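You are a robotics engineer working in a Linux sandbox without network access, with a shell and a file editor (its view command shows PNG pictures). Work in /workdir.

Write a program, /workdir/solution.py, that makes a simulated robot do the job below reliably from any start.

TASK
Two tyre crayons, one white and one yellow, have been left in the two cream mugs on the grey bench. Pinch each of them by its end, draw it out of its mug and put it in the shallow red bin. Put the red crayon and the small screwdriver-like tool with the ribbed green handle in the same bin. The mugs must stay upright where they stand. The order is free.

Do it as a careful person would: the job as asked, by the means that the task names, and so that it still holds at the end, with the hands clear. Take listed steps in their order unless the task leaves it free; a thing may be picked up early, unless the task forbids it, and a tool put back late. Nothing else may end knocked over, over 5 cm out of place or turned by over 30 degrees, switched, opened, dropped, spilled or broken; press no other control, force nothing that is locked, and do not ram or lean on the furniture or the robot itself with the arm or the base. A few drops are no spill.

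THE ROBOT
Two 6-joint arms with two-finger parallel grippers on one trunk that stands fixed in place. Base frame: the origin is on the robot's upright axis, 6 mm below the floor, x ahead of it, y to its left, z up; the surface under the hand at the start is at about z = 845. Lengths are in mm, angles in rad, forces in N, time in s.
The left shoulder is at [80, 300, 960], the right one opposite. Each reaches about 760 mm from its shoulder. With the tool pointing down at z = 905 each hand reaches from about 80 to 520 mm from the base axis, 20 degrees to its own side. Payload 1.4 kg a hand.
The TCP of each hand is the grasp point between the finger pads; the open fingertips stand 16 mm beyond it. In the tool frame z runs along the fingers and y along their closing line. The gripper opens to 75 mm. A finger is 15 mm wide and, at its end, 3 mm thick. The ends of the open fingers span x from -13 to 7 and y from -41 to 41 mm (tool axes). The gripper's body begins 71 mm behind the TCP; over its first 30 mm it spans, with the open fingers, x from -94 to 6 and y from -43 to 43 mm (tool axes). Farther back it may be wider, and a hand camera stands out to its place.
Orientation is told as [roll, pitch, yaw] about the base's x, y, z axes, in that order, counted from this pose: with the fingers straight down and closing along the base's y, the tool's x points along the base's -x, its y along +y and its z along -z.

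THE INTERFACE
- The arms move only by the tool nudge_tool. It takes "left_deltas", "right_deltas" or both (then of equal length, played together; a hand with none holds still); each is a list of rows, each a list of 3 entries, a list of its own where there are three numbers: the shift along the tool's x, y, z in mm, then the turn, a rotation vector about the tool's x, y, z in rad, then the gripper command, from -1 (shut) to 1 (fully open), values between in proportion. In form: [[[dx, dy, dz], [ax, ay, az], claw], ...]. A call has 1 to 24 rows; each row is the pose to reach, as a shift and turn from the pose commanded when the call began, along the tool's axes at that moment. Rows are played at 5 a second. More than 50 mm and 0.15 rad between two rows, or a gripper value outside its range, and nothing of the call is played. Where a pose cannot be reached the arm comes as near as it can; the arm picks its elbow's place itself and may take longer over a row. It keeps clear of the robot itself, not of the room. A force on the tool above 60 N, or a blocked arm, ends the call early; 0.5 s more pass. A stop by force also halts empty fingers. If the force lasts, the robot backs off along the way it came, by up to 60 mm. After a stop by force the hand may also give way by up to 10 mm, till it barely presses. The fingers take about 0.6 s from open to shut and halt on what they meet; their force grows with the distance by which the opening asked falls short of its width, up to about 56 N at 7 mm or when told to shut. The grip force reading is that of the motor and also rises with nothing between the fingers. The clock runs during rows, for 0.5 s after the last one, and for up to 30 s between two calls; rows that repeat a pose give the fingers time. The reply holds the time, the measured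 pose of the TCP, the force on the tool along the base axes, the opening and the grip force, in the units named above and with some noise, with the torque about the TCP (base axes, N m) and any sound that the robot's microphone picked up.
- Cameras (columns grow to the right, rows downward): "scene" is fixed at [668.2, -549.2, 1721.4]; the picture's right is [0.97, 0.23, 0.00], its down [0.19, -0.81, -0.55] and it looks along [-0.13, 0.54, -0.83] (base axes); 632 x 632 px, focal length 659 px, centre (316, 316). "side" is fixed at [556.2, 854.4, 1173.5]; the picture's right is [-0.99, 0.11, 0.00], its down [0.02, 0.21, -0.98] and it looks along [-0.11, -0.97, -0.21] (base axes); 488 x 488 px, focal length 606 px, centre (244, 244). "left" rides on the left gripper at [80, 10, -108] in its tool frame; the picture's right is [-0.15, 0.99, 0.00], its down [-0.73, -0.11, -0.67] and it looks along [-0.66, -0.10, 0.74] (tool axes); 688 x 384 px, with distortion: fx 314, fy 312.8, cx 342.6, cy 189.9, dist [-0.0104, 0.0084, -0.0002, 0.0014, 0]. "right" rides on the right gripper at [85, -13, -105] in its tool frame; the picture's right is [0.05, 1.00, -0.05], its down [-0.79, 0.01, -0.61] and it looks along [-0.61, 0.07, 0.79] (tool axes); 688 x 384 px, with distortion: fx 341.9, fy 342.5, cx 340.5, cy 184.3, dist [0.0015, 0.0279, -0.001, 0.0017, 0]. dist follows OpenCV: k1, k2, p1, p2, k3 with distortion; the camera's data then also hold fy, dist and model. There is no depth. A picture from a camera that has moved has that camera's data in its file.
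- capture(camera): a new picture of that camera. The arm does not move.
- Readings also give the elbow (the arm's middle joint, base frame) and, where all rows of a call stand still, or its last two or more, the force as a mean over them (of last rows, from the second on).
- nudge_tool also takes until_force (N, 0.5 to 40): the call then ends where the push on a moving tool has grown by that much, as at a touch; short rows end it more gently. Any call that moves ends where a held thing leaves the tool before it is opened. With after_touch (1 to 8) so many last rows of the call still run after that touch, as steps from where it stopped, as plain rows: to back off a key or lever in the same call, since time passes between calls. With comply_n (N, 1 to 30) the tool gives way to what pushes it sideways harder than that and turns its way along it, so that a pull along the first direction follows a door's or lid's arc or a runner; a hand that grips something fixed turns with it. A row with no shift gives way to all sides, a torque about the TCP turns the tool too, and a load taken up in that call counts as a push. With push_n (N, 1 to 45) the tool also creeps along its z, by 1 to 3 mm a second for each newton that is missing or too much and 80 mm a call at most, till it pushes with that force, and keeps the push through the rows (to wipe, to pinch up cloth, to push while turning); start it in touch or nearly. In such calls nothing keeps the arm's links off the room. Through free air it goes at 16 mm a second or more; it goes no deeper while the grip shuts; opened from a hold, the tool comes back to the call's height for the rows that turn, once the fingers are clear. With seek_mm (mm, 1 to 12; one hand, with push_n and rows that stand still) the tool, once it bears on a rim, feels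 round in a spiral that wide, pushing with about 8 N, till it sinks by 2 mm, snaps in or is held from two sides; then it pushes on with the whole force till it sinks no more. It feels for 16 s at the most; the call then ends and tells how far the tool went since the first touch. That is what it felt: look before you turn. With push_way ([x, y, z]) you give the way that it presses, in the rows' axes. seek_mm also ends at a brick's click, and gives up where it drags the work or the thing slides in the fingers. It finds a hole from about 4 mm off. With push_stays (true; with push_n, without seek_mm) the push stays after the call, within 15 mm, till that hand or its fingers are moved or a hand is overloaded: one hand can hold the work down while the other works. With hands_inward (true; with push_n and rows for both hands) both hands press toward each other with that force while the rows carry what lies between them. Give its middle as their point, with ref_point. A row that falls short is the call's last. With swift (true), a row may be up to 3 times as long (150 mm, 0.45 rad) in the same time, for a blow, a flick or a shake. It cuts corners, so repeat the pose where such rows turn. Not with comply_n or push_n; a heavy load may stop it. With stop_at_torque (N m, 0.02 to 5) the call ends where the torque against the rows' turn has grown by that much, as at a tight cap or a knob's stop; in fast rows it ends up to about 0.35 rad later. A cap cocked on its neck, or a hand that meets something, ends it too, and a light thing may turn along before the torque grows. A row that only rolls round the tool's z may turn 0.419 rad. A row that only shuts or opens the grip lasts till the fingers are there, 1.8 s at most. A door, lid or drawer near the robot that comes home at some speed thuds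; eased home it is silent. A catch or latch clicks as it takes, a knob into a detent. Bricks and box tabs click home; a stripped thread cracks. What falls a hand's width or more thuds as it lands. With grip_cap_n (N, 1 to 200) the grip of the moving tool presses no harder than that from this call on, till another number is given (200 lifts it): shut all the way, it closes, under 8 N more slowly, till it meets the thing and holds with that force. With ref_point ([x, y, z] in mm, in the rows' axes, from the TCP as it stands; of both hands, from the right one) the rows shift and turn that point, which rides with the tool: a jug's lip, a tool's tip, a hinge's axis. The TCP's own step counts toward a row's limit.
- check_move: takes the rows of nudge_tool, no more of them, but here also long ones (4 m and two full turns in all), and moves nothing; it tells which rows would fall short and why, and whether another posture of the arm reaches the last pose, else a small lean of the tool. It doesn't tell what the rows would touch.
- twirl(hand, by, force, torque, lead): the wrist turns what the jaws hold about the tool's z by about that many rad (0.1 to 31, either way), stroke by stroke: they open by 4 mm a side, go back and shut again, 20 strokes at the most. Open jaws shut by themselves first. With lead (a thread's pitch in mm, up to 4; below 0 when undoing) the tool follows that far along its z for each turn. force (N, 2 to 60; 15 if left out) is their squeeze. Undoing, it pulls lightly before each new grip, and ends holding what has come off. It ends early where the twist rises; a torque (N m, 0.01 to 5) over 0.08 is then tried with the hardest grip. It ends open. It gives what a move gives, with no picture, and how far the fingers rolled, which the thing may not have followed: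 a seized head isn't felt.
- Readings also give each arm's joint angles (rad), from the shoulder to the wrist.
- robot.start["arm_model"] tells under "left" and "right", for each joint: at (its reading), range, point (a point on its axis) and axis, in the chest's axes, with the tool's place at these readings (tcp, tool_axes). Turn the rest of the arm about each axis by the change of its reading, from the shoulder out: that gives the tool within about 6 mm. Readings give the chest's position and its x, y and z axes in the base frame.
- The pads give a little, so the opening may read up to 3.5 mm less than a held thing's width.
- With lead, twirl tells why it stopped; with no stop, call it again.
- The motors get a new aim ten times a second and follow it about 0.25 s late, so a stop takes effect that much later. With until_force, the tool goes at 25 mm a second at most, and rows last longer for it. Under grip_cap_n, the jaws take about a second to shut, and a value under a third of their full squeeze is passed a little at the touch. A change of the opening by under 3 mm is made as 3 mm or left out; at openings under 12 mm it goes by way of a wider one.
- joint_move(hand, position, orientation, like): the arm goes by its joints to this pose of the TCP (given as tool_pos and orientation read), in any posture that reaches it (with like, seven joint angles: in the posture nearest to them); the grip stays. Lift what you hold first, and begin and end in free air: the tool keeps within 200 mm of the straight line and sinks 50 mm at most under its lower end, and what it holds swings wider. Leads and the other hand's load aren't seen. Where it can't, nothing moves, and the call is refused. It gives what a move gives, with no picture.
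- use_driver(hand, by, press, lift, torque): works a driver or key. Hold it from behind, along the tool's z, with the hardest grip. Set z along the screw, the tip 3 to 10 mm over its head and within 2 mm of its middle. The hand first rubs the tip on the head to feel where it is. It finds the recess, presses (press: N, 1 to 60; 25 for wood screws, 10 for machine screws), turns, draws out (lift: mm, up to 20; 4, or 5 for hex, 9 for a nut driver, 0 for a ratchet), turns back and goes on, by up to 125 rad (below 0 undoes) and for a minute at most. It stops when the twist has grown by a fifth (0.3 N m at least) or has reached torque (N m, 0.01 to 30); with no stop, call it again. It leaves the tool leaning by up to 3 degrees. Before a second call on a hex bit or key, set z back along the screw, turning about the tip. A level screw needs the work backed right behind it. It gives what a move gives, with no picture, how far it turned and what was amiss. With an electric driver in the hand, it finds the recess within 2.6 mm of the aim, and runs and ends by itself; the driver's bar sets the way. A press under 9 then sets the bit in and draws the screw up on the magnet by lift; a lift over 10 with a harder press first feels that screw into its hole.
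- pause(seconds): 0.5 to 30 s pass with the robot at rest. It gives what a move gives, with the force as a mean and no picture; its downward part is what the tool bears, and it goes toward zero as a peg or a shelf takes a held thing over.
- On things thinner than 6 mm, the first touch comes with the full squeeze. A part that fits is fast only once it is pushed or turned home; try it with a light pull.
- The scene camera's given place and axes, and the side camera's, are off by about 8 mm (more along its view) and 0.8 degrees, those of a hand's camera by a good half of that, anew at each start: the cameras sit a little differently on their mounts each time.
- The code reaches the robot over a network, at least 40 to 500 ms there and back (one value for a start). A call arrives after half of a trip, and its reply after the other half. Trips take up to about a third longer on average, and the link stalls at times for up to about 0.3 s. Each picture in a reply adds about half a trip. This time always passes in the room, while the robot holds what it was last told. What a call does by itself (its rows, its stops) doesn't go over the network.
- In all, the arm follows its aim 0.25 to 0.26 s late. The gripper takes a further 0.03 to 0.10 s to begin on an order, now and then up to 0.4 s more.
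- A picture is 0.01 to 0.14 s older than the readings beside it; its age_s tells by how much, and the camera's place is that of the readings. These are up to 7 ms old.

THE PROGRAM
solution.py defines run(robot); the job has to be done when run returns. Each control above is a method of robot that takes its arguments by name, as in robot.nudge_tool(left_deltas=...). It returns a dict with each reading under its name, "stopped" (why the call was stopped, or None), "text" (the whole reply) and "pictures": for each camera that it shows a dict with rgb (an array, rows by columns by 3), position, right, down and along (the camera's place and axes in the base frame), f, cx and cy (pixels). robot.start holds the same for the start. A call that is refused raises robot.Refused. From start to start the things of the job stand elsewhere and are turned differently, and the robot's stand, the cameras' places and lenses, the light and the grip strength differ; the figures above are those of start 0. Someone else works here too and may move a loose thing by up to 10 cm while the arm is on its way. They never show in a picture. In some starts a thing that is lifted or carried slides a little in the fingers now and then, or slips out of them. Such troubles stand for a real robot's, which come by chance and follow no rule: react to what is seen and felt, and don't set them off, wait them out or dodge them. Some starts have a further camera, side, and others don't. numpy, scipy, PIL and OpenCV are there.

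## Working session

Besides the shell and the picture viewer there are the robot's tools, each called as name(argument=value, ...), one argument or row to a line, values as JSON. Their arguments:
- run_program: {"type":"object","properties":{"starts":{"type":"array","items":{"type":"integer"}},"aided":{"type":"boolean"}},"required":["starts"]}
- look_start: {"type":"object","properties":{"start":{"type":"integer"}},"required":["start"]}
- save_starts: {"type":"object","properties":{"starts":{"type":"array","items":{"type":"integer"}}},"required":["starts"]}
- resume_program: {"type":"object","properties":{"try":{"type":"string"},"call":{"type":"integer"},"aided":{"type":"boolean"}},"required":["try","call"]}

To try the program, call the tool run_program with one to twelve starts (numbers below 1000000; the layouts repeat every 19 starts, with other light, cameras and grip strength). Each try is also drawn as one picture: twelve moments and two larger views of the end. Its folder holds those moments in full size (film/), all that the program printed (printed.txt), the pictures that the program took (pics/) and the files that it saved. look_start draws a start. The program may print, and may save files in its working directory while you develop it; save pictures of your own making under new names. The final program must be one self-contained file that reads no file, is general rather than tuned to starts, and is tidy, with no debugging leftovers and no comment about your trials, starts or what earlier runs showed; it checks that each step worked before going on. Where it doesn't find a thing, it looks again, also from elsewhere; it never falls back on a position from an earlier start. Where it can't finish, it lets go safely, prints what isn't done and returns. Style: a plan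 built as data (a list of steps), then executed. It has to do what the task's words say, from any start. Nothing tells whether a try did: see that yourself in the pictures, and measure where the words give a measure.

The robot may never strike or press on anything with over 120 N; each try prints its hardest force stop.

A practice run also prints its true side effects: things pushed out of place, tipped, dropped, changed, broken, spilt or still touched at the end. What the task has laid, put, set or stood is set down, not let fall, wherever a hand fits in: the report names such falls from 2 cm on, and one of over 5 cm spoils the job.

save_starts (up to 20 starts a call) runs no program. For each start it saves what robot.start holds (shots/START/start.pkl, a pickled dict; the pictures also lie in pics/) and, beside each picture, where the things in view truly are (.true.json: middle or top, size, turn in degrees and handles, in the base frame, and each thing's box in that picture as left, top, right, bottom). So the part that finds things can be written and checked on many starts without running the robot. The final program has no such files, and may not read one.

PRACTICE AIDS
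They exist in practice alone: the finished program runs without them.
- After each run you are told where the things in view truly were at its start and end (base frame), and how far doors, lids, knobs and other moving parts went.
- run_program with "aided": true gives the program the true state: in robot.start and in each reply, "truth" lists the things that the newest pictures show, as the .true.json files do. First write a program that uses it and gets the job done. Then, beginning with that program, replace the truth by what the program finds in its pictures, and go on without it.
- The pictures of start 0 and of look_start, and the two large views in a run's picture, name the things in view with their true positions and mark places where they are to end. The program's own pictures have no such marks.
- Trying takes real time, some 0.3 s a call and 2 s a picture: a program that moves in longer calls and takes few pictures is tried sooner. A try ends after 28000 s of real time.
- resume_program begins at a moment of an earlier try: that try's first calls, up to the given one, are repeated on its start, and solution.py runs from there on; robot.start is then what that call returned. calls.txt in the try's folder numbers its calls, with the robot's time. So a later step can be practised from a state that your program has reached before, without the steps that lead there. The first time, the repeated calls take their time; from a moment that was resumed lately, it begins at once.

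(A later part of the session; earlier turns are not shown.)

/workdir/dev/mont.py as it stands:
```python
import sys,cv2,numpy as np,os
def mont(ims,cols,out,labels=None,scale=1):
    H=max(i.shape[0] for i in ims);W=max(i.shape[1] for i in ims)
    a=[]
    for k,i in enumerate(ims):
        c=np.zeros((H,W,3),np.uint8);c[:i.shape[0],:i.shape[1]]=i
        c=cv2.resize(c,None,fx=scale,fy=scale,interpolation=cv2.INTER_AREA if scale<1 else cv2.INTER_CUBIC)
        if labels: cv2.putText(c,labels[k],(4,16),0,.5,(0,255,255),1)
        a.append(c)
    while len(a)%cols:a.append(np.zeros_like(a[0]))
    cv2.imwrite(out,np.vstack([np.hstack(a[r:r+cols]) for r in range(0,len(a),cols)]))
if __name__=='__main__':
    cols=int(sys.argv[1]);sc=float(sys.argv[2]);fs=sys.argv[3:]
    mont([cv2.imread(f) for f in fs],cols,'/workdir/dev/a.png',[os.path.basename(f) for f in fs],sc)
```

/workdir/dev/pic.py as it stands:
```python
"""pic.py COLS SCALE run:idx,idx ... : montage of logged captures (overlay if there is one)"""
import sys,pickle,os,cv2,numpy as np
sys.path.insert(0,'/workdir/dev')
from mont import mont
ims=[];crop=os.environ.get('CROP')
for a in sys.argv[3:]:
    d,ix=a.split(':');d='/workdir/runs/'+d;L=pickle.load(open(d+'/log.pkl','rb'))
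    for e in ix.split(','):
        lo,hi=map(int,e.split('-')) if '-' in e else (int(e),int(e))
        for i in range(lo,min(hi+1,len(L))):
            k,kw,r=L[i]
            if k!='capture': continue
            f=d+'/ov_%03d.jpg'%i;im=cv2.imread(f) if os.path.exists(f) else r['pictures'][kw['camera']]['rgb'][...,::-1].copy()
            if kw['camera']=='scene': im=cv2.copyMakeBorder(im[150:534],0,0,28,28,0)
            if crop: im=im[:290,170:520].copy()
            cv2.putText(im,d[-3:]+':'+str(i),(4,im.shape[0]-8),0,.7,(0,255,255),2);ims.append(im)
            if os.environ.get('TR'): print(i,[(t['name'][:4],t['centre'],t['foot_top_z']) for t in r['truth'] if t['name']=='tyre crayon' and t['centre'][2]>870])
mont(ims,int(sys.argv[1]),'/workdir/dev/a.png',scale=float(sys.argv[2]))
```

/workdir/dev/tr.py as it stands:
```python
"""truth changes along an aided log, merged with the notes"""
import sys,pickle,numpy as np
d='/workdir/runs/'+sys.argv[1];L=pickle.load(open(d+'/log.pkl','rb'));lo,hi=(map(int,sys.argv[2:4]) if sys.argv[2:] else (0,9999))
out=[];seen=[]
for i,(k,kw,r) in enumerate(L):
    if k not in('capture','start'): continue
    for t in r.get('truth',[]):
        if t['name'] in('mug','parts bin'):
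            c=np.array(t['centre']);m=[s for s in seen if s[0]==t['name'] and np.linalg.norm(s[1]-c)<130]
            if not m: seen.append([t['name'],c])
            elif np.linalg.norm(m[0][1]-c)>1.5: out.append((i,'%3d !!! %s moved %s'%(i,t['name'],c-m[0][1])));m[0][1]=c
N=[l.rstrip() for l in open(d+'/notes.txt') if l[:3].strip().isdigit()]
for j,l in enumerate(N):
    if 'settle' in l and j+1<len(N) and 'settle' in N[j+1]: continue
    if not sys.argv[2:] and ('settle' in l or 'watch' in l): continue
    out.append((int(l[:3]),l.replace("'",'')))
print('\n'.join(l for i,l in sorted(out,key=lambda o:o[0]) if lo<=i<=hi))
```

```bash
cd /workdir && python3 dev/tr.py 014_start19 28 250 | cut -c1-150 | sed 's/  */ /g'
```

```text
 28 in mug white crayon merit 37 lean 0 foot r 6
 28 pinch white crayon left cost 3 cover 16 tilt 60 bank 0 [90.37 -0.11 1.05 5.37 0. 0. ]
 30 watch white crayon {red bin: 0.93, left mu: 1.0, right m: 0.74, white c: 0.88} [ 1.5 0. -0.1]
 32 watch white crayon {red bin: 0.97, left mu: 0.94, white c: 0.95} [1. 0.6 0. ]
 32 settle 0 [-0.6 -0.2 1. ] [ 1. 9. 12. -16. -3. 2.]
 34 watch white crayon {red bin: 0.94, left mu: 0.79, white c: 0.47} [0.9 0.2 0.2]
 36 settle 2 [-0.5 0.5 1. ] [4. 4. 9. 0. 8. 1.]
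 37 width 16.0
 38 laying cost 33 swing 15 fall 14 [24.11 -1.98 3.95 0.65 -0.54 0.27 0.02]
 41 held 0.6666666666666666 [-0.6 0.01 -0.05 0. 0.07 0. ] 16.0
 42 watch red bin {red bin: 0.93, right m: 0.85, white c: 0.84} [-0.2 -0.1 0.8]
 44 watch red bin {red bin: 0.95, right m: 0.82, white c: 0.88} [ 0.1 -0.5 1. ]
 45 settle 1 [0.5 0.2 1.6] [ -0. -7. 26. -21. 4. 0.]
 47 watch red bin {red bin: 0.99, right m: 0.83, white c: 0.88} [0.4 0.4 1.1]
 50 settle 3 [-0.4 -0. -1. ] [ 0. -14. -4. -2. -2. -1.]
 52 width 16.3
 53 !!! parts bin moved [ 4. -1. 0.]
 62 in bin white crayon merit 12 [30. -5. 11.]
 67 in mug yellow crayon merit 35 lean 33 foot r 27
 67 pinch yellow crayon right cost 19 cover 0 tilt 70 bank 21 [110.48 1.99 0.95 9.89 0.18 0.03]
 69 watch yellow crayon {right m: 0.97, green t: 0.88, yellow : 0.86} [ 1.5 -1.4 -0.1]
 71 watch yellow crayon {right m: 0.64, green t: 1.0} [ 1.8 -1.2 -0.2]
 71 settle 0 [ 0.5 0.7 -0.5] [-3. 13. 5. -7. 1. -2.]
 73 watch yellow crayon {right m: 0.68, green t: 0.89} [ 1.3 -0.5 -0.2]
 75 settle 2 [-0.3 -0. 0.3] [ 4. 12. -5. -16. -2. 3.]
 76 width 9.4
 77 !!! mug moved [1. 2. 0.]
 79 watch right mug {right m: 0.62, green t: 1.0} [-0.6 2. -0.1]
 79 stand_up: the right arm cannot reach that far
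 87 in mug yellow crayon merit 37 lean 33 foot r 27
 87 pinch yellow crayon right cost 17 cover 0 tilt 70 bank 20 [110.56 1.98 0.96 9.93 0.18 0. ]
 89 watch yellow crayon {red bin: 0.77, right m: 0.97, green t: 0.79, yellow : 0.93} [ 0. -1.1 0. ]
 91 watch yellow crayon {right m: 0.62, green t: 1.0} [ 0.1 -0.9 -0. ]
 91 settle 0 [ 1. -0.4 -2.1] [-5. 16. 5. -8. -4. 2.]
 93 watch yellow crayon {right m: 0.64, green t: 0.93} [-0. -0.1 0. ]
 98 settle 4 [-0.3 -0. 1.8] [ 5. -1. -1. 3. -3. -1.]
 99 width 3.8
 99 stand_up: the end of the yellow crayon is not in the fingers
103 !!! mug moved [-6. 6. 0.]
103 rediscovered right mug in scene [683. -99. 895.]
107 in mug yellow crayon merit 46 lean 33 foot r 27
107 pinch yellow crayon right cost 18 cover 0 tilt 70 bank 20 [109.82 1.62 1.18 10.81 0.19 0. ]
109 watch yellow crayon {red bin: 0.91, right m: 0.96, yellow : 0.93} [-0.3 -0.8 0.1]
111 watch yellow crayon {right m: 0.63} [-1.2 0.9 0.1]
112 settle 1 [-0.1 0.5 2. ] [ 5. 3. 1. 2. -5. 1.]
114 watch yellow crayon {right m: 0.73} [-1. 1.4 0.1]
115 settle 1 [-0.4 0.3 -0.5] [ 6. 16. -2. -13. 6. 6.]
116 width 15.4
119 !!! mug moved [-5. 3. 1.]
119 watch right mug {red bin: 0.8, right m: 0.0} [ 0. -0.1 -0. ]
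119 stand_up: the right mug is not to be seen where it was
127 in mug yellow crayon merit 46 lean 35 foot r 28
127 pinch yellow crayon right cost 21 cover 0 tilt 70 bank 21 [111.09 1.28 1.36 11.29 0.22 0. ]
129 watch yellow crayon {right m: 0.96, yellow : 1.0} [-0.8 0.1 -0. ]
131 watch yellow crayon {right m: 0.61} [-2.1 2.4 -0. ]
132 settle 1 [-0.8 -0.3 1.9] [ 1. -10. 12. -5. -10. 1.]
134 watch yellow crayon {right m: 0.76} [-1.9 2.9 -0. ]
134 settle 0 [0.2 0.2 0.5] [ 5. 7. 6. -15. 6. 5.]
135 width 15.4
136 !!! mug moved [-1. -3. -1.]
138 !!! mug moved [-3. 4. 2.]
138 watch right mug {red bin: 0.62, right m: 0.0} [ 0. -0. 0.]
138 stand_up: the right mug is not to be seen where it was
142 !!! mug moved [ 0. -1. -2.]
142 pinch green tool right cost 23 cover 9 tilt 49 bank -7 [44.76 0.13 0.73 14.71 0. 0. ]
144 watch green tool {right m: 0.67, green t: 0.7} [-0.1 -1.6 -0. ]
146 watch green tool {green t: 0.5, right m: 0.47} [ 1.2 -1.6 -0.1]
150 settle 4 [-0.5 -0.8 -1.8] [ 3. 2. -7. 2. -9. 3.]
152 watch green tool {right m: 0.52, green t: 0.0} [ 1.2 -1.6 -0.1]
152 grasp: the green tool is not to be seen where it was
155 pinch green tool right cost 24 cover 8 tilt 49 bank -8 [45.28 0.13 0.73 14.95 0. 0. ]
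157 watch green tool {right m: 0.58, green t: 0.72} [-0.3 -1.2 -0. ]
159 watch green tool {right m: 0.5, green t: 0.49} [ 0.3 -0.5 -0. ]
160 settle 1 [0.6 0.9 2. ] [ 1. 23. -18. 8. 2. 2.]
162 watch green tool {right m: 0.52, green t: 0.0} [ 0.4 -0.5 -0. ]
162 grasp: the green tool is not to be seen where it was
165 pinch green tool right cost 24 cover 8 tilt 49 bank -8 [45.13 0.13 0.73 14.97 0. 0. ]
167 watch green tool {right m: 0.69, green t: 0.74} [-1.2 -1.9 -0. ]
169 watch green tool {green t: 0.53, right m: 0.64} [-0.1 -2.3 -0. ]
172 settle 3 [-1.6 -1. -0.7] [ 3. -1. 12. -6. -4. -2.]
174 watch green tool {right m: 0.52, green t: 0.0} [-0.4 -2.4 -0.1]
174 grasp: the green tool is not to be seen where it was
177 pinch green tool right cost 24 cover 8 tilt 49 bank -8 [45.53 0.13 0.73 15. 0. 0. ]
179 watch green tool {right m: 0.62, green t: 0.63} [ 0.3 -0.9 -0. ]
181 watch green tool {right m: 0.45, green t: 0.49} [ 1.1 -0.4 -0. ]
183 settle 2 [-1.6 -0.2 0.3] [ 4. 2. 14. -14. -4. 1.]
185 watch green tool {right m: 0.52, green t: 0.0} [ 1.2 -0.3 -0. ]
185 grasp: the green tool is not to be seen where it was
188 pinch red crayon left cost 10 cover 23 tilt 32 bank 0 [58.78 0. 1.02 10.82 0. 0. ]
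191 watch red crayon {red bin: 1.0, left mu: 0.98, red cra: 1.0} [0.4 1.4 0.1]
193 watch red crayon {left mu: 0.82, red cra: 1.0} [0.5 1.1 0.2]
193 settle 0 [ 0.9 1.8 -0.7] [ 0. 12. 17. -22. -11. 9.]
195 watch red crayon {left mu: 0.64, red cra: 0.95} [0.7 1.2 0.1]
197 settle 2 [-0. 1.1 0.5] [ 5. 10. 10. -3. -12. 3.]
198 width 14.2
199 laying cost 34 swing 19 fall 13 [ 7.33 -2.05 3.94 0.61 -0.59 0.26 0.01]
201 held 0.5 [ 1.76 0.05 -6.13 0. -0.09 -0. ] 14.2
201 lay: the red crayon has shifted in the fingers
202 laying cost 31 swing 24 fall 11 [ 7.23 -2.03 3.94 0.61 -0.63 0.22 0. ]
204 held 0.72 [ 4.48 0.06 -7.74 0. -0.16 -0. ] 14.1
204 lay: the red crayon has shifted in the fingers
205 laying cost 31 swing 25 fall 11 [ 5.29 -2.06 3.93 0.59 -0.66 0.22 0. ]
207 held 0.68 [ 6.93 0.07 -9.23 0. -0.24 -0.01] 14.1
207 lay: the red crayon has shifted in the fingers
208 laying cost 32 swing 27 fall 11 [ 3.43 -2.12 3.93 0.57 -0.7 0.23 0.01]
210 held 0 [ 6.95 0.07 -9.23 0. -0.24 -0.01] 14.1
211 watch red bin {red bin: 0.89, left mu: 0.82, right m: 0.87, green t: 0.92, red cra: 0.88, white c: 0.0} [0.5 1.2 0.1]
211 lay: the red bin has moved
214 Not done: the green tool is not in the bin.
214 Not done: the red crayon is not in the bin.
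214 Not done: the yellow crayon is not in the bin.
```

```bash
cd /workdir && CROP=1 python3 dev/pic.py 6 0.85 014_start19:47,53,73,77,79,93,114,117,119,136,138,144,146,152,201,204,207,211
```

```text
(no output)
```

View /workdir/dev/a.png

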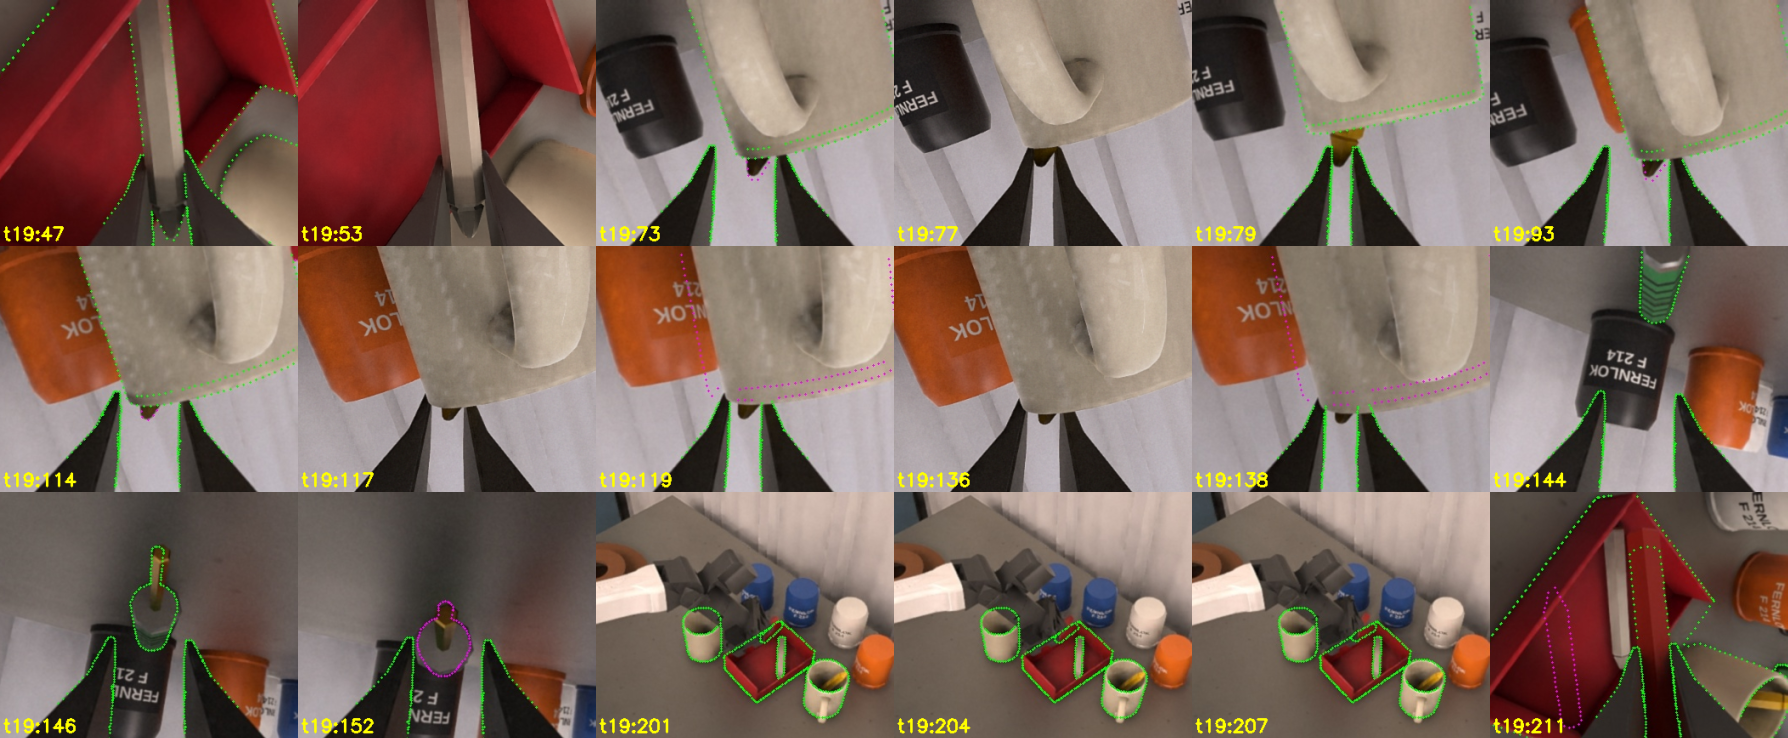

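```bash
cd /workdir && for s in 21 27 30; do echo == $s; python3 dev/tr.py 014_start$s | grep -v held | sed 's/  */ /g; s/ crayon//; s/pinch \(green\|red\).*/pinch \1/' | cut -c1-110 | tr '\n' ';' | sed 's/; *\([0-9]* \(in mug\|laying\|pinch [gr]\)\)/\n\1/g'; echo; done
```

```text
== 21
 28 in mug white merit 29 lean 25 foot r 20; 28 pinch white left cost 10 cover 1 tilt 57 bank 11 [107.92 2.05 0.79 8.5 0.16 0. ]; 43 width 16.4; 49 width 16.4
57 in mug white merit 31 lean 0 foot r 15; 57 pinch white left cost 6 cover 15 tilt 48 bank -0 [91.63 0.42 0.84 8.47 0. 0. ]; 68 width 16.0
69 laying cost 33 swing 30 fall 11 [-13.52 3.16 -0.61 0.8 -0.75 0.22 0. ]; 81 width 14.8; 82 !!! parts bin moved [5. 0. 0.]; 83 lay: the left arm stopped: out of reach
84 laying cost 33 swing 30 fall 11 [-13.72 2.92 -0.61 0.79 -0.74 0.22 0. ]; 85 lay: the white is not in the fingers; 88 !!! parts bin moved [-9. 0. 0.]
92 in mug white merit 12 lean 35 foot r 28
100 in mug white merit 12 lean 32 foot r 27;105 pinch white right cost 4 cover 13 tilt 0 bank 0 [54.55 -0. 1.57 9.43 0. 0. ];110 grasp: the white has moved
118 in mug white merit 11 lean 33 foot r 27
126 in mug white merit 11 lean 29 foot r 24;131 pinch white right cost 4 cover 13 tilt 0 bank -0 [54.38 -0. 1.57 9.43 0. 0. ];134 grasp: the white has moved
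144 in mug yellow merit 39 lean 19 foot r 18;144 pinch yellow right cost 5 cover 3 tilt 56 bank -9 [104.79 -2.18 0.78 8.4 -0.12 0. ];154 width 13.0;159 width 13.0
169 in mug yellow merit 39 lean 30 foot r 20;169 pinch yellow right cost 16 cover 0 tilt 40 bank -12 [109.77 -1.04 0.93 9.77 -0.24 0. ];185 width 12.4;191 width 11.0
201 in mug yellow merit 40 lean 0 foot r 8;201 pinch yellow right cost 3 cover 16 tilt 61 bank 0 [90.32 -0.35 1.06 4.96 0. 0. ];215 width 15.6
216 laying cost 29 swing 25 fall 12 [ -4.42 -23.58 -0.04 0.56 -0.67 0.24 0. ];235 width 14.8;248 in bin yellow merit 22 [ -4. -31. 11.]
250 pinch green;258 width 21.2
259 laying cost 20 swing 0 fall 11 [ 8.41 23.51 0.28 0.76 0.25 0.27 0.58];280 in bin green tool merit 17 [21. -7. 14.]
282 pinch red;289 width 15.8
290 laying cost 24 swing 0 fall 11 [-14.09 -5.14 2.59 -0.64 0.12 0.29 6.41];293 !!! parts bin moved [ 17. -51. 0.];294 rediscovered red bin in left [683. -76. 850.];294 lay: the red bin has moved
295 laying cost 36 swing 0 fall 16 [-7.84 -5.72 2.6 -0.87 0.13 0.17 10.53];297 !!! parts bin moved [ 22. -28. 0.];298 lay: the red bin has moved
299 laying cost 201 swing 31 fall 16 [ 6.9 -8.3 -0.17 -0.86 0.58 0.05 14.45];299 lay: the left hand cannot lay the red in the bin
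300 laying cost 201 swing 31 fall 16 [ 6.9 -8.3 -0.17 -0.86 0.58 0.05 14.45];300 lay: the left hand cannot lay the red in the bin;302 Not done: the red is not in the bin.;302 Not done: the white is not in the bin.;
== 27
 28 in mug white merit 42 lean 21 foot r 18; 28 pinch white left cost 6 cover 2 tilt 56 bank 10 [105.61 2.1 0.79 8.5 0.13 0. ]; 37 width 14.8; 42 width 14.8
50 in mug white merit 43 lean 33 foot r 25; 50 pinch white left cost 23 cover 13 tilt 46 bank -4 [88. -0.14 1.37 11.65 0. 0. ]; 61 !!! mug moved [ 2. -1. 0.]; 67 width 16.0
68 laying cost 20 swing 0 fall 8 [17.74 0.95 2.42 -0.42 -0.17 0.29 0. ]; 71 !!! mug moved [ 3. -1. 0.]; 94 in bin white merit 33 [12. 1. 11.]
99 in mug yellow merit 33 lean 21 foot r 4; 99 pinch yellow right cost 5 cover 3 tilt 58 bank -9 [103.84 -1.9 0.88 9.51 -0.19 0. ];113 width 0.0;113 stand_up: the end of the yellow is not in the fingers
121 in mug yellow merit 41 lean 35 foot r 29;121 pinch yellow right cost 21 cover 0 tilt 70 bank -24 [111.88 -1.79 1.05 10.44 -0.16 0. ];130 width 0.0;130 stand_up: the end of the yellow is not in the fingers;134 !!! mug moved [ 6. -3. 0.];134 rediscovered right mug in scene [ 688. -208. 880.]
138 in mug yellow merit 45 lean 32 foot r 27;138 pinch yellow right cost 15 cover 0 tilt 61 bank -18 [110.59 -2.03 0.79 8.53 -0.17 0. ];147 width 0.8;147 stand_up: the end of the yellow is not in the fingers;151 !!! mug moved [ 5. -6. 0.];151 rediscovered right mug in scene [ 694. -214. 880.]
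155 in mug yellow merit 42 lean 35 foot r 29;155 pinch yellow right cost 20 cover 0 tilt 70 bank -24 [111.2 -1.5 1.23 11.31 -0.16 0. ];163 width 14.8;164 !!! mug moved [6. 3. 0.];172 width 8.0
180 in mug yellow merit 43 lean 0 foot r 6;180 pinch yellow right cost 4 cover 15 tilt 58 bank -0 [90.6 -0.49 1.02 6.02 0. 0. ];188 width 14.4
189 laying cost 25 swing 7 fall 10 [-11.98 -1.63 -0.51 0.18 -0.33 0.21 0. ];203 width 14.4;214 in bin yellow merit 26 [-19. -2. 11.]
215 pinch green;219 grasp: the green tool is not to be seen where it was;222 rediscovered green tool in scene [ 517. -421. 843.]
222 pinch green;237 width 19.6
238 laying cost 15 swing 0 fall 8 [ 1.15 30.71 2.98 -0.44 -0. 0.13 7.6 ];262 in bin green tool merit 35 [25. 25. 14.]
263 pinch red;275 width 14.0
276 laying cost 26 swing 15 fall 11 [ -6.58 -25.1 -0.2 0.39 -0.49 0.22 0. ];290 width 14.4;301 in bin red merit 24 [-20. 42. 11.];
== 30
 28 in mug white merit 35 lean 35 foot r 29; 28 pinch white left cost 21 cover 0 tilt 70 bank -22 [111.72 -1.34 1.32 11.47 -0.2 0. ]; 38 width 9.0; 39 !!! mug moved [0. 2. 0.]; 44 width 9.0
52 in mug white merit 37 lean 0 foot r 4; 52 pinch white left cost 3 cover 16 tilt 61 bank 1 [90.03 -2.63 1.07 5.59 0. 0. ]; 64 width 15.9
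65 laying cost 22 swing 17 fall 5 [13.03 7.4 3.67 -0.16 -0.39 0.1 0.01]; 75 width 15.2; 86 in bin white merit 55 [25. 12. 11.]
91 in mug yellow merit 39 lean 0 foot r 11; 91 pinch yellow right cost 4 cover 15 tilt 58 bank -1 [90.63 -3.47 1.01 6.29 0. 0. ];104 width 14.3
105 laying cost 23 swing 0 fall 12 [-14.48 7.39 -0.55 0.04 -0.25 0.3 0.01];121 !!! parts bin moved [ 2. -1. 0.];126 in bin yellow merit 17 [-10. 26. 11.]
127 pinch green;139 width 21.2
140 laying cost 9 swing 0 fall 3 [ 1.71 -25.82 3.14 0.12 -0.09 0.27 0. ];161 in bin green tool merit 19 [ 32. -23. 14.]
162 pinch red;171 width 14.0
172 laying cost 27 swing 0 fall 1 [-12.58 1.71 3.67 -0.05 -0.03 0.08 0. ];188 !!! parts bin moved [2. 2. 0.];193 in bin red merit 53 [ 7. 11. 11.];
```

```bash
cd /workdir && wc -l dev/src/*.py dev/rec.py && cat dev/src/10_head.py dev/src/20_shapes.py dev/src/25_arm.py
```

```text
  101 dev/src/10_head.py
  138 dev/src/20_shapes.py
  141 dev/src/25_arm.py
  112 dev/src/30_pictures.py
  266 dev/src/40_world.py
  175 dev/src/45_find.py
  235 dev/src/60_plan.py
  269 dev/src/70_steps.py
   52 dev/src/80_run.py
   30 dev/rec.py
 1519 total
"""Clear three tyre crayons and a valve core driver into the red bin.

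The outlines of the things and of the fingers are fitted to every picture, which
tells where the things are and how far the arms' readings are off.  The job itself
is the list of steps that make_plan builds and run executes.

Units are mm, rad and N.  A pose is a 4 x 4 matrix; most functions also take stacks.
"""
import itertools
from dataclasses import dataclass, field

import cv2
import numpy as np
from scipy import ndimage
from scipy.spatial.transform import Rotation

HANDS = ("left", "right")
IN_MUGS = ("white crayon", "yellow crayon")
ON_BENCH = ("green tool", "red crayon")
X, Y, Z = np.eye(3)
TOOL_DOWN = np.diag([-1.0, 1.0, -1.0])
WORK_AREA = ((220, 900), (-620, 660))   # x and y range of the bench that is searched
START_HEIGHT = 47.0                     # about how far over the bench the hands start
CELL = 10                               # size of a cell in the map of other things
HOVER, NEAR = 70.0, 22.0                # how high over its goal a hand stops to look
FIRM, LIGHT = 22.0, 4.0                 # squeeze to carry a thing, and to let it turn between the pads
APPROACH = 12.0                         # how much wider than a thing the fingers come to it
THINNEST = 5.5                          # fingers that close farther than this hold no rod
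RELEASE = 8.0                           # how far the fingers open to let a thing go


class Trouble(Exception):
    """A step did not work out as planned."""


# ----------------------------------------------------------------------------- geometry

def pose(rotation=np.eye(3), position=(0, 0, 0)):
    rotation, position = np.asarray(rotation, float), np.asarray(position, float)
    result = np.zeros(np.broadcast_shapes(rotation.shape[:-2], position.shape[:-1]) + (4, 4))
    result[..., :3, :3], result[..., :3, 3], result[..., 3, 3] = rotation, position, 1
    return result


def shift(vector):
    return pose(position=vector)


def turn(axis, angle):
    """Rotation matrices about a unit axis."""
    vector = np.asarray(angle, float)[..., None] * axis
    return Rotation.from_rotvec(vector.reshape(-1, 3)).as_matrix().reshape(vector.shape + (3,))


def turn_about(point, axis, angle):
    return shift(point) @ pose(turn(axis, angle)) @ shift(-point)


def twist(vector):
    """The pose made of a shift and a rotation vector."""
    return pose(turn(vector[..., 3:], 1), vector[..., :3])


def frame(x_axis, y_axis):
    return np.stack(np.broadcast_arrays(x_axis, y_axis, np.cross(x_axis, y_axis)), -1)


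def apply(transform, points):
    """Transforms points of shape (..., n, 3)."""
    return points @ np.swapaxes(transform[..., :3, :3], -1, -2) + transform[..., None, :3, 3]


def spot(transform, point):
    """Transforms one point."""
    return apply(transform, np.asarray(point, float)[..., None, :])[..., 0, :]


def norm(vectors):
    return np.sqrt(np.einsum("...i,...i", vectors, vectors))


def unit(vectors):
    return vectors / np.maximum(norm(vectors), 1e-9)[..., None]


def ramp(value, low, high):
    return np.clip((value - low) / (high - low), 0, 1)


def lack(value, wanted):
    return np.maximum(wanted - value, 0)


def grid(*ranges):
    """All combinations of the given values, one to a row."""
    return np.stack(np.meshgrid(*ranges, indexing="ij"), -1).reshape(-1, len(ranges)).astype(float)


inverse = np.linalg.inv


# ------------------------------------------------------------------------------- shapes
# A shape has convex parts, given by their corners, from which its outline in a picture
# is drawn, and a distance function for what it hides and what would touch it.

def rings(profile, axis, sides):
    """Corners of a turned body, from (radius, place along the axis) pairs."""
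    spokes = turn(axis, np.arange(sides) * 2 * np.pi / sides) @ Y
    return np.concatenate([radius * spokes + place * axis for radius, place in profile])


def box_distance(points, corners):
    beyond = np.maximum(corners.min(0) - points, points - corners.max(0))
    x, y, z = np.moveaxis(beyond, -1, 0)
    return norm(np.maximum(beyond, 0)) + np.minimum(np.maximum(np.maximum(x, y), z), 0)


def corner_distance(beside, over):
    """The distance from a block, for points so far beside it and over it."""
    return np.hypot(np.maximum(beside, 0), np.maximum(over, 0)) + np.minimum(np.maximum(beside, over), 0)


class Mug:
    """Stands on its origin, with the handle toward x."""
    height, floor, lip, wall = 95.0, 7.0, 38.2, 2.0     # lip: middle radius; wall: half of it
    rest, middle, size_spread = 0.0, 48 * Z, 0.01
    parts = [rings([(35.6, 0), (38.1, 3), (40.2, 93), (39.6, 94.4), (38.2, 95)], Z, 48)]
    mouth = rings([(lip, height - wall)], Z, 48)
    handle = np.array([[x, 0.0, z] for x, z in ((48, 79), (54, 81), (59, 80), (63, 77), (69, 67),
                                                (72, 55), (69, 42), (63, 31), (54, 21))])

    def distance(self, points):
        x, y, z = np.moveaxis(points, -1, 0)
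        radius, level = np.hypot(x, y), np.clip(z, 0, self.height - self.wall)
        side = np.hypot(radius - self.lip + 0.022 * (self.height - level), z - level) - self.wall
        return np.minimum(side, self.handle_distance(points))

    def handle_distance(self, points):
        x, y, z = np.moveaxis(points, -1, 0)
        return np.maximum(np.hypot(np.hypot(x - 41, z - 51) - 32, y) - 7, self.lip - x)

    def clearances(self, points):
        """Distances from the wall for what has to keep inside it, and for what has to keep outside."""
        inside, over = self.lip - norm(points[..., :2]), points[..., 2] - self.height + self.wall
        within, without = (corner_distance(side * (inside + 0.022 * over), over) - self.wall for side in (1, -1))
        return [within, np.minimum(without, self.handle_distance(points))]

    def hides(self, points, eye):
        """Whether its wall stands between the points and an eye above them."""
        ray = eye - points
        a, b = (ray[..., :2]**2).sum(-1), (ray * points)[..., :2].sum(-1)
        square = b**2 - a * ((points[..., :2]**2).sum(-1) - (self.lip - 1)**2)
        first, second = ((-b + sign * np.sqrt(np.abs(square))) / a for sign in (-1, 1))
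        crossing = np.where(first > 0, first, second)
        return (square > 0) & (crossing > 0) & (points[..., 2] + crossing * ray[..., 2] < self.height + 1)


class Bin:
    """Stands on its origin, long along x, with the low wall toward -y."""
    length, width, height, low, wall, floor = 76.5, 52.5, 46.5, 24.0, 2.5, 3.0
    rest, middle, size_spread, mouth = 0.0, 20 * Z, 0.04, None
    parts = [grid([-length, length], [-width, width], [0, floor]),
             grid([-length, length], [width - wall, width], [0, height]),
             grid([-length, length], [-width, wall - width], [0, low]),
             grid([-length, wall - length], [-width, width], [0, height]),
             grid([length - wall, length], [-width, width], [0, height])]

    def distance(self, points):
        return np.min([box_distance(points, part) for part in self.parts[1:]], 0)

    def room(self, points):
        """How far inside the walls the points are, seen from above."""
        return (np.array([self.length, self.width]) - self.wall - np.abs(points[..., :2])).min(-1)

    def clearances(self, points):
        """Distances from the walls for what has to keep inside them, and for what has to keep outside."""
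        room, z = self.room(points), points[..., 2]
        high_room = self.room(np.maximum(points, [-np.inf, 0, 0]))
        return [np.minimum(corner_distance(room, z - self.low), corner_distance(high_room, z - self.height)),
                corner_distance(-room - self.wall, z - self.height)]

    def hides(self, points, eye):
        """Whether a wall stands between points in the bin and an eye above them."""
        ray = (eye - points) / (eye - points)[..., 2:]
        low, high = (points + lack(points[..., 2:], top) * ray for top in (self.low, self.height))
        high[..., 1] = np.maximum(high[..., 1], 0)
        return np.minimum(self.room(low), self.room(high)) < 1


class Rod:
    """A turned thing with its blunt end at the origin and its point toward x."""
    size_spread, mouth = 0.01, None

    def __init__(self, *profiles):
        self.parts = [rings(profile, X, 16) for profile in profiles]
        self.radii, self.places = np.concatenate(profiles).T
        self.rest, self.body = profiles[0][1]           # radius and length of the thick part
        self.length, self.middle = self.places[-1], self.body / 2 * X

    def radius(self, place):
        return np.interp(place, self.places, self.radii)

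    def distance(self, points):
        side = norm(points[..., 1:]) - self.radius(points[..., 0])
        end = np.abs(points[..., 0] - self.length / 2) - self.length / 2
        return np.where(end > 0, np.hypot(end, np.maximum(side, 0)), side)

    def beads(self, count=13):
        """Centres and radii of balls that fill it."""
        places = np.linspace(self.rest / 2, self.length - 2, count)
        return places[:, None] * X, self.radius(places)


class Fingers:
    """Two wedges on the gripper's body, the given width apart, in the tool frame."""
    places = np.array([-62.0, -50.0, -46.0, -10.0, 0.0, 16.0])      # along the tool's z
    outer = np.array([24.0, 24.0, 22.3, 7.4, 5.7, 2.8])             # y beyond the pad
    inner = np.array([3.4, 3.4, 3.1, 0.75, 0.1, 0.1])
    slant = np.array([-92.0, -92.0, -61.3, -28.1, -19.0, -4.5])     # x of the slanting edge
    edge, mouth = 6.5, None                                         # x of the straight edge

    def __init__(self, width):
        self.width = width
        self.parts = [self.corners(self.places[i:i + 2]) * [1, side, 1]
                      for side in (1, -1) for i in range(len(self.places) - 1)]
        self.parts.append(grid([-94, 12], [-56, 56], [-90, -63]))

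    def corners(self, z):
        """The corners of the +y finger's cross-sections at the places z."""
        outer, inner, slant = (np.interp(z, self.places, v) for v in (self.outer, self.inner, self.slant))
        return np.concatenate([np.stack(np.broadcast_arrays(x, self.width / 2 + y, z), -1)
                               for x in (self.edge, slant) for y in (outer, inner)])


MUG, BIN = Mug(), Bin()
CRAYON = Rod([(8.1, 0), (8.1, 99), (2.0, 115)])
DRIVER = Rod([(10.7, 0), (10.7, 68)], [(1.7, 68.1), (1.7, 120)])


# --------------------------------------------------------------------------------- arms

class Arm:
    """Kinematics and motion of one arm, in terms of what its motors read.

    A posture is: base yaw, shoulder, elbow, wrist pitch, wrist side tilt, roll.
    """
    FRICTION = np.array([0.004, 0.012, 0.003, 0.002, 0.004, 0.005])    # lag of a moving joint
    GIVE = 0.0014 * np.array([[0, 7.8, 0, 0, 0, 0], [0, 4.6, 4.6, 0, 0, 0], [0, 1.3, 1.3, 3.0, 0, 0]])
    LOWEST = np.array([-1.6, -1.3, 0.52, -1.47, -1.4, -2.0])
    HIGHEST = np.array([1.6, 1.9, 2.85, 1.47, 1.4, 2.0])
    REST = np.array([0.0, -0.65, 2.05, 0.95, 0, 0])                    # these two for the right arm
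    OUTLOOKS = np.array([[0.45, -0.25, 1.65, 1.3, 0, 0], [-0.05, 0.05, 1.35, 1.42, 0, -0.3],
                         [0.6, 0.5, 0.85, 1.4, 0, 0.5]])
    MAX_WIDTH, MAX_ROWS = 75.0, 24

    def __init__(self, robot, name):
        self.robot, self.name = robot, name
        model, chest = robot.start["arm_model"][name], robot.start["chest position"]
        base, shoulder, _, elbow, pitch, tilt, roll = np.array(model["point"]) + chest
        roll_axis, forearm = np.array(model["axis"][6]), pitch - elbow
        wrist = roll + roll_axis * ((tilt - roll) @ roll_axis)
        self.base = np.array([base[0], base[1], shoulder[2]])
        self.offset = norm(shoulder - self.base)
        self.links = norm(np.array([elbow - shoulder, forearm, wrist - pitch]))
        self.crook = model["at"][1] + model["at"][3] - np.arctan2(norm(forearm[:2]), forearm[2])
        self.wrist = np.array(model["tool_axes"]) @ (wrist - model["tcp"] - chest)
        mirror = [-1, 1, 1, 1, -1, -1] if name == "left" else 1
        self.rest, self.outlooks = self.REST * mirror, self.OUTLOOKS * mirror
        self.read(robot.start)
        self.camera = spot(inverse(self.forward(self.posture)), robot.start["pictures"][name]["position"])
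        self.aim, self.opening = self.posture, min(self.width, self.MAX_WIDTH)

    def slopes(self, posture):
        """The angles of upper arm, forearm and last link from the upright."""
        return np.cumsum(posture[..., 1:4], -1) - [0, self.crook, 0]

    def sag(self, posture):
        """About how far each joint gives under the arm's weight."""
        return np.sin(self.slopes(posture)) @ self.GIVE

    def joints(self, posture):
        """The places of the elbow and of the two wrist joints."""
        slopes, yaw = self.slopes(posture), posture[..., :1]
        out = self.offset + np.cumsum(np.sin(slopes) * self.links, -1)
        up = np.cumsum(np.cos(slopes) * self.links, -1)
        return self.base + np.stack([out * np.cos(yaw), out * np.sin(yaw), up], -1)

    def forward(self, posture):
        yaw, shoulder, elbow, pitch, tilt, roll = np.moveaxis(posture, -1, 0)
        rotation = turn(Z, yaw) @ turn(Y, shoulder + elbow + pitch) @ turn(X, tilt) @ turn(Z, roll)
        return pose(rotation, self.joints(posture)[..., 2, :] - rotation @ self.wrist)

    def backward(self, tool):
        """The posture for a tool pose; the elbow comes out straight where it is too far."""
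        wrist = spot(tool, self.wrist) - self.base
        yaw = np.arctan2(wrist[..., 1], wrist[..., 0])
        rest = turn(Z, -yaw) @ tool[..., :3, :3]
        slope = np.arctan2(rest[..., 0, 2], rest[..., 2, 2]) % (2 * np.pi)
        tilt = -np.arcsin(np.clip(rest[..., 1, 2], -1, 1))
        roll = np.arctan2(rest[..., 1, 0], rest[..., 1, 1])
        upper, fore, last = self.links
        out = norm(wrist[..., :2]) - self.offset - last * np.sin(slope)
        up = wrist[..., 2] - last * np.cos(slope)
        bend = np.arccos(np.clip((out**2 + up**2 - upper**2 - fore**2) / (2 * upper * fore), -1, 1))
        shoulder = np.arctan2(out, up) - np.arctan2(fore * np.sin(bend), upper + fore * np.cos(bend))
        elbow = bend + self.crook
        return np.stack([yaw, shoulder, elbow, slope - shoulder - elbow, tilt, roll], -1)

    def slack(self, posture):
        """How far the posture is from the nearest joint limit; below 0 it is out of reach."""
        return np.minimum(posture - self.LOWEST, self.HIGHEST - posture).min(-1)

    def read(self, reply):
        rotation = Rotation.from_euler("xyz", reply[f"{self.name}_orientation"]).as_matrix()
        self.posture = self.backward(pose(rotation @ TOOL_DOWN, reply[f"{self.name}_tool_pos"]))
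        self.width = reply[f"{self.name}_gripper_width"]
        self.force = np.array(reply[f"{self.name}_force"])

    def play(self, aims, openings=None, **options):
        """Sends one row for each aim."""
        openings = np.broadcast_to(self.opening if openings is None else openings, len(aims))
        for first in range(0, len(aims), self.MAX_ROWS):
            batch = slice(first, first + self.MAX_ROWS)
            steps = inverse(self.forward(self.aim)) @ self.forward(np.array(aims[batch]))
            rows = [[step[:3, 3].tolist(), Rotation.from_matrix(step[:3, :3]).as_rotvec().tolist(),
                     float(2 * opening / self.MAX_WIDTH - 1)]
                    for step, opening in zip(steps, openings[batch])]
            reply = self.robot.nudge_tool(**{f"{self.name}_deltas": rows}, **options)
            self.read(reply)
            self.aim, self.opening = aims[batch][-1], openings[batch][-1]
            if reply["stopped"] or "out of reach" in reply["text"]:
                self.aim = self.posture
                raise Trouble(f"the {self.name} arm stopped: {reply['stopped'] or 'out of reach'}")

    def anchor(self):
        """Gives the arm an absolute aim where it stands, so that rows count from a known pose."""
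        tool, self.aim = self.forward(self.posture), self.posture
        angles = Rotation.from_matrix(tool[:3, :3] @ TOOL_DOWN).as_euler("xyz")
        self.read(self.robot.joint_move(hand=self.name, position=tool[:3, 3].tolist(),
                                        orientation=angles.tolist()))

    def grip(self, opening, force=200):
        self.play([self.aim] * 2, opening, grip_cap_n=force)

    def follow(self, postures, pace=30.0, opening=None):
        """Moves through the postures at about pace mm a row, leading each joint by its lag."""
        path = np.vstack([self.posture, postures])
        if self.slack(path[1:]).min() < -0.045:
            raise Trouble(f"the {self.name} arm cannot reach that far")
        tools = self.forward(path)
        steps = inverse(tools[:-1]) @ tools[1:]
        lengths = np.maximum(norm(steps[:, :3, 3]), 350 * Rotation.from_matrix(steps[:, :3, :3]).magnitude())
        way = np.concatenate([[0], np.cumsum(lengths + 1e-6)])
        count = int(way[-1] / pace) + 3
        speeds = np.minimum(np.minimum(np.arange(count) + 1, count - np.arange(count)), 3)
        shares = np.concatenate([[0], np.cumsum(speeds)]) / speeds.sum()
        rows = np.stack([np.interp(shares * way[-1], way, joint) for joint in path.T], -1)
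        lead = np.clip(self.aim - self.posture, -2 * self.FRICTION, 2 * self.FRICTION)
        aims = [self.posture + lead]
        for before, after in zip(rows, rows[1:]):
            wanted = np.sign(after - before) * self.FRICTION
            lacking = np.where((wanted - lead) * wanted > 0, wanted - lead, 0)
            lead = lead + lacking * ramp(np.abs(after - before), 0, 0.003)
            aims.append(after + lead)
        self.play(aims, opening)

    def settle(self, posture, tolerance=1.0):
        """Works off what friction has left of the way there, mainly with the light wrist joints."""
        goal, ease = self.forward(posture)[:3, 3], np.array([0.3, 0.35, 0.5, 1, 1, 0])
        for _ in range(5):
            places = self.forward(self.posture + 1e-3 * ease * np.eye(7, 6, -1))[:, :3, 3]
            error, slopes = goal - places[0], (places[1:] - places[0]) / 1e-3
            if norm(error) < tolerance or np.abs(self.aim - self.posture).max() > 0.035:
                break
            change = ease * (slopes @ np.linalg.solve(slopes.T @ slopes + 50**2 * np.eye(3), error))
            self.play([self.aim + np.clip(change, -0.025, 0.025)])
        print("   settle", _, (goal - self.forward(self.posture)[:3, 3]).round(1), (1000 * (self.aim - self.posture)).round())  #DEV
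        return norm(goal - self.forward(self.posture)[:3, 3])
```

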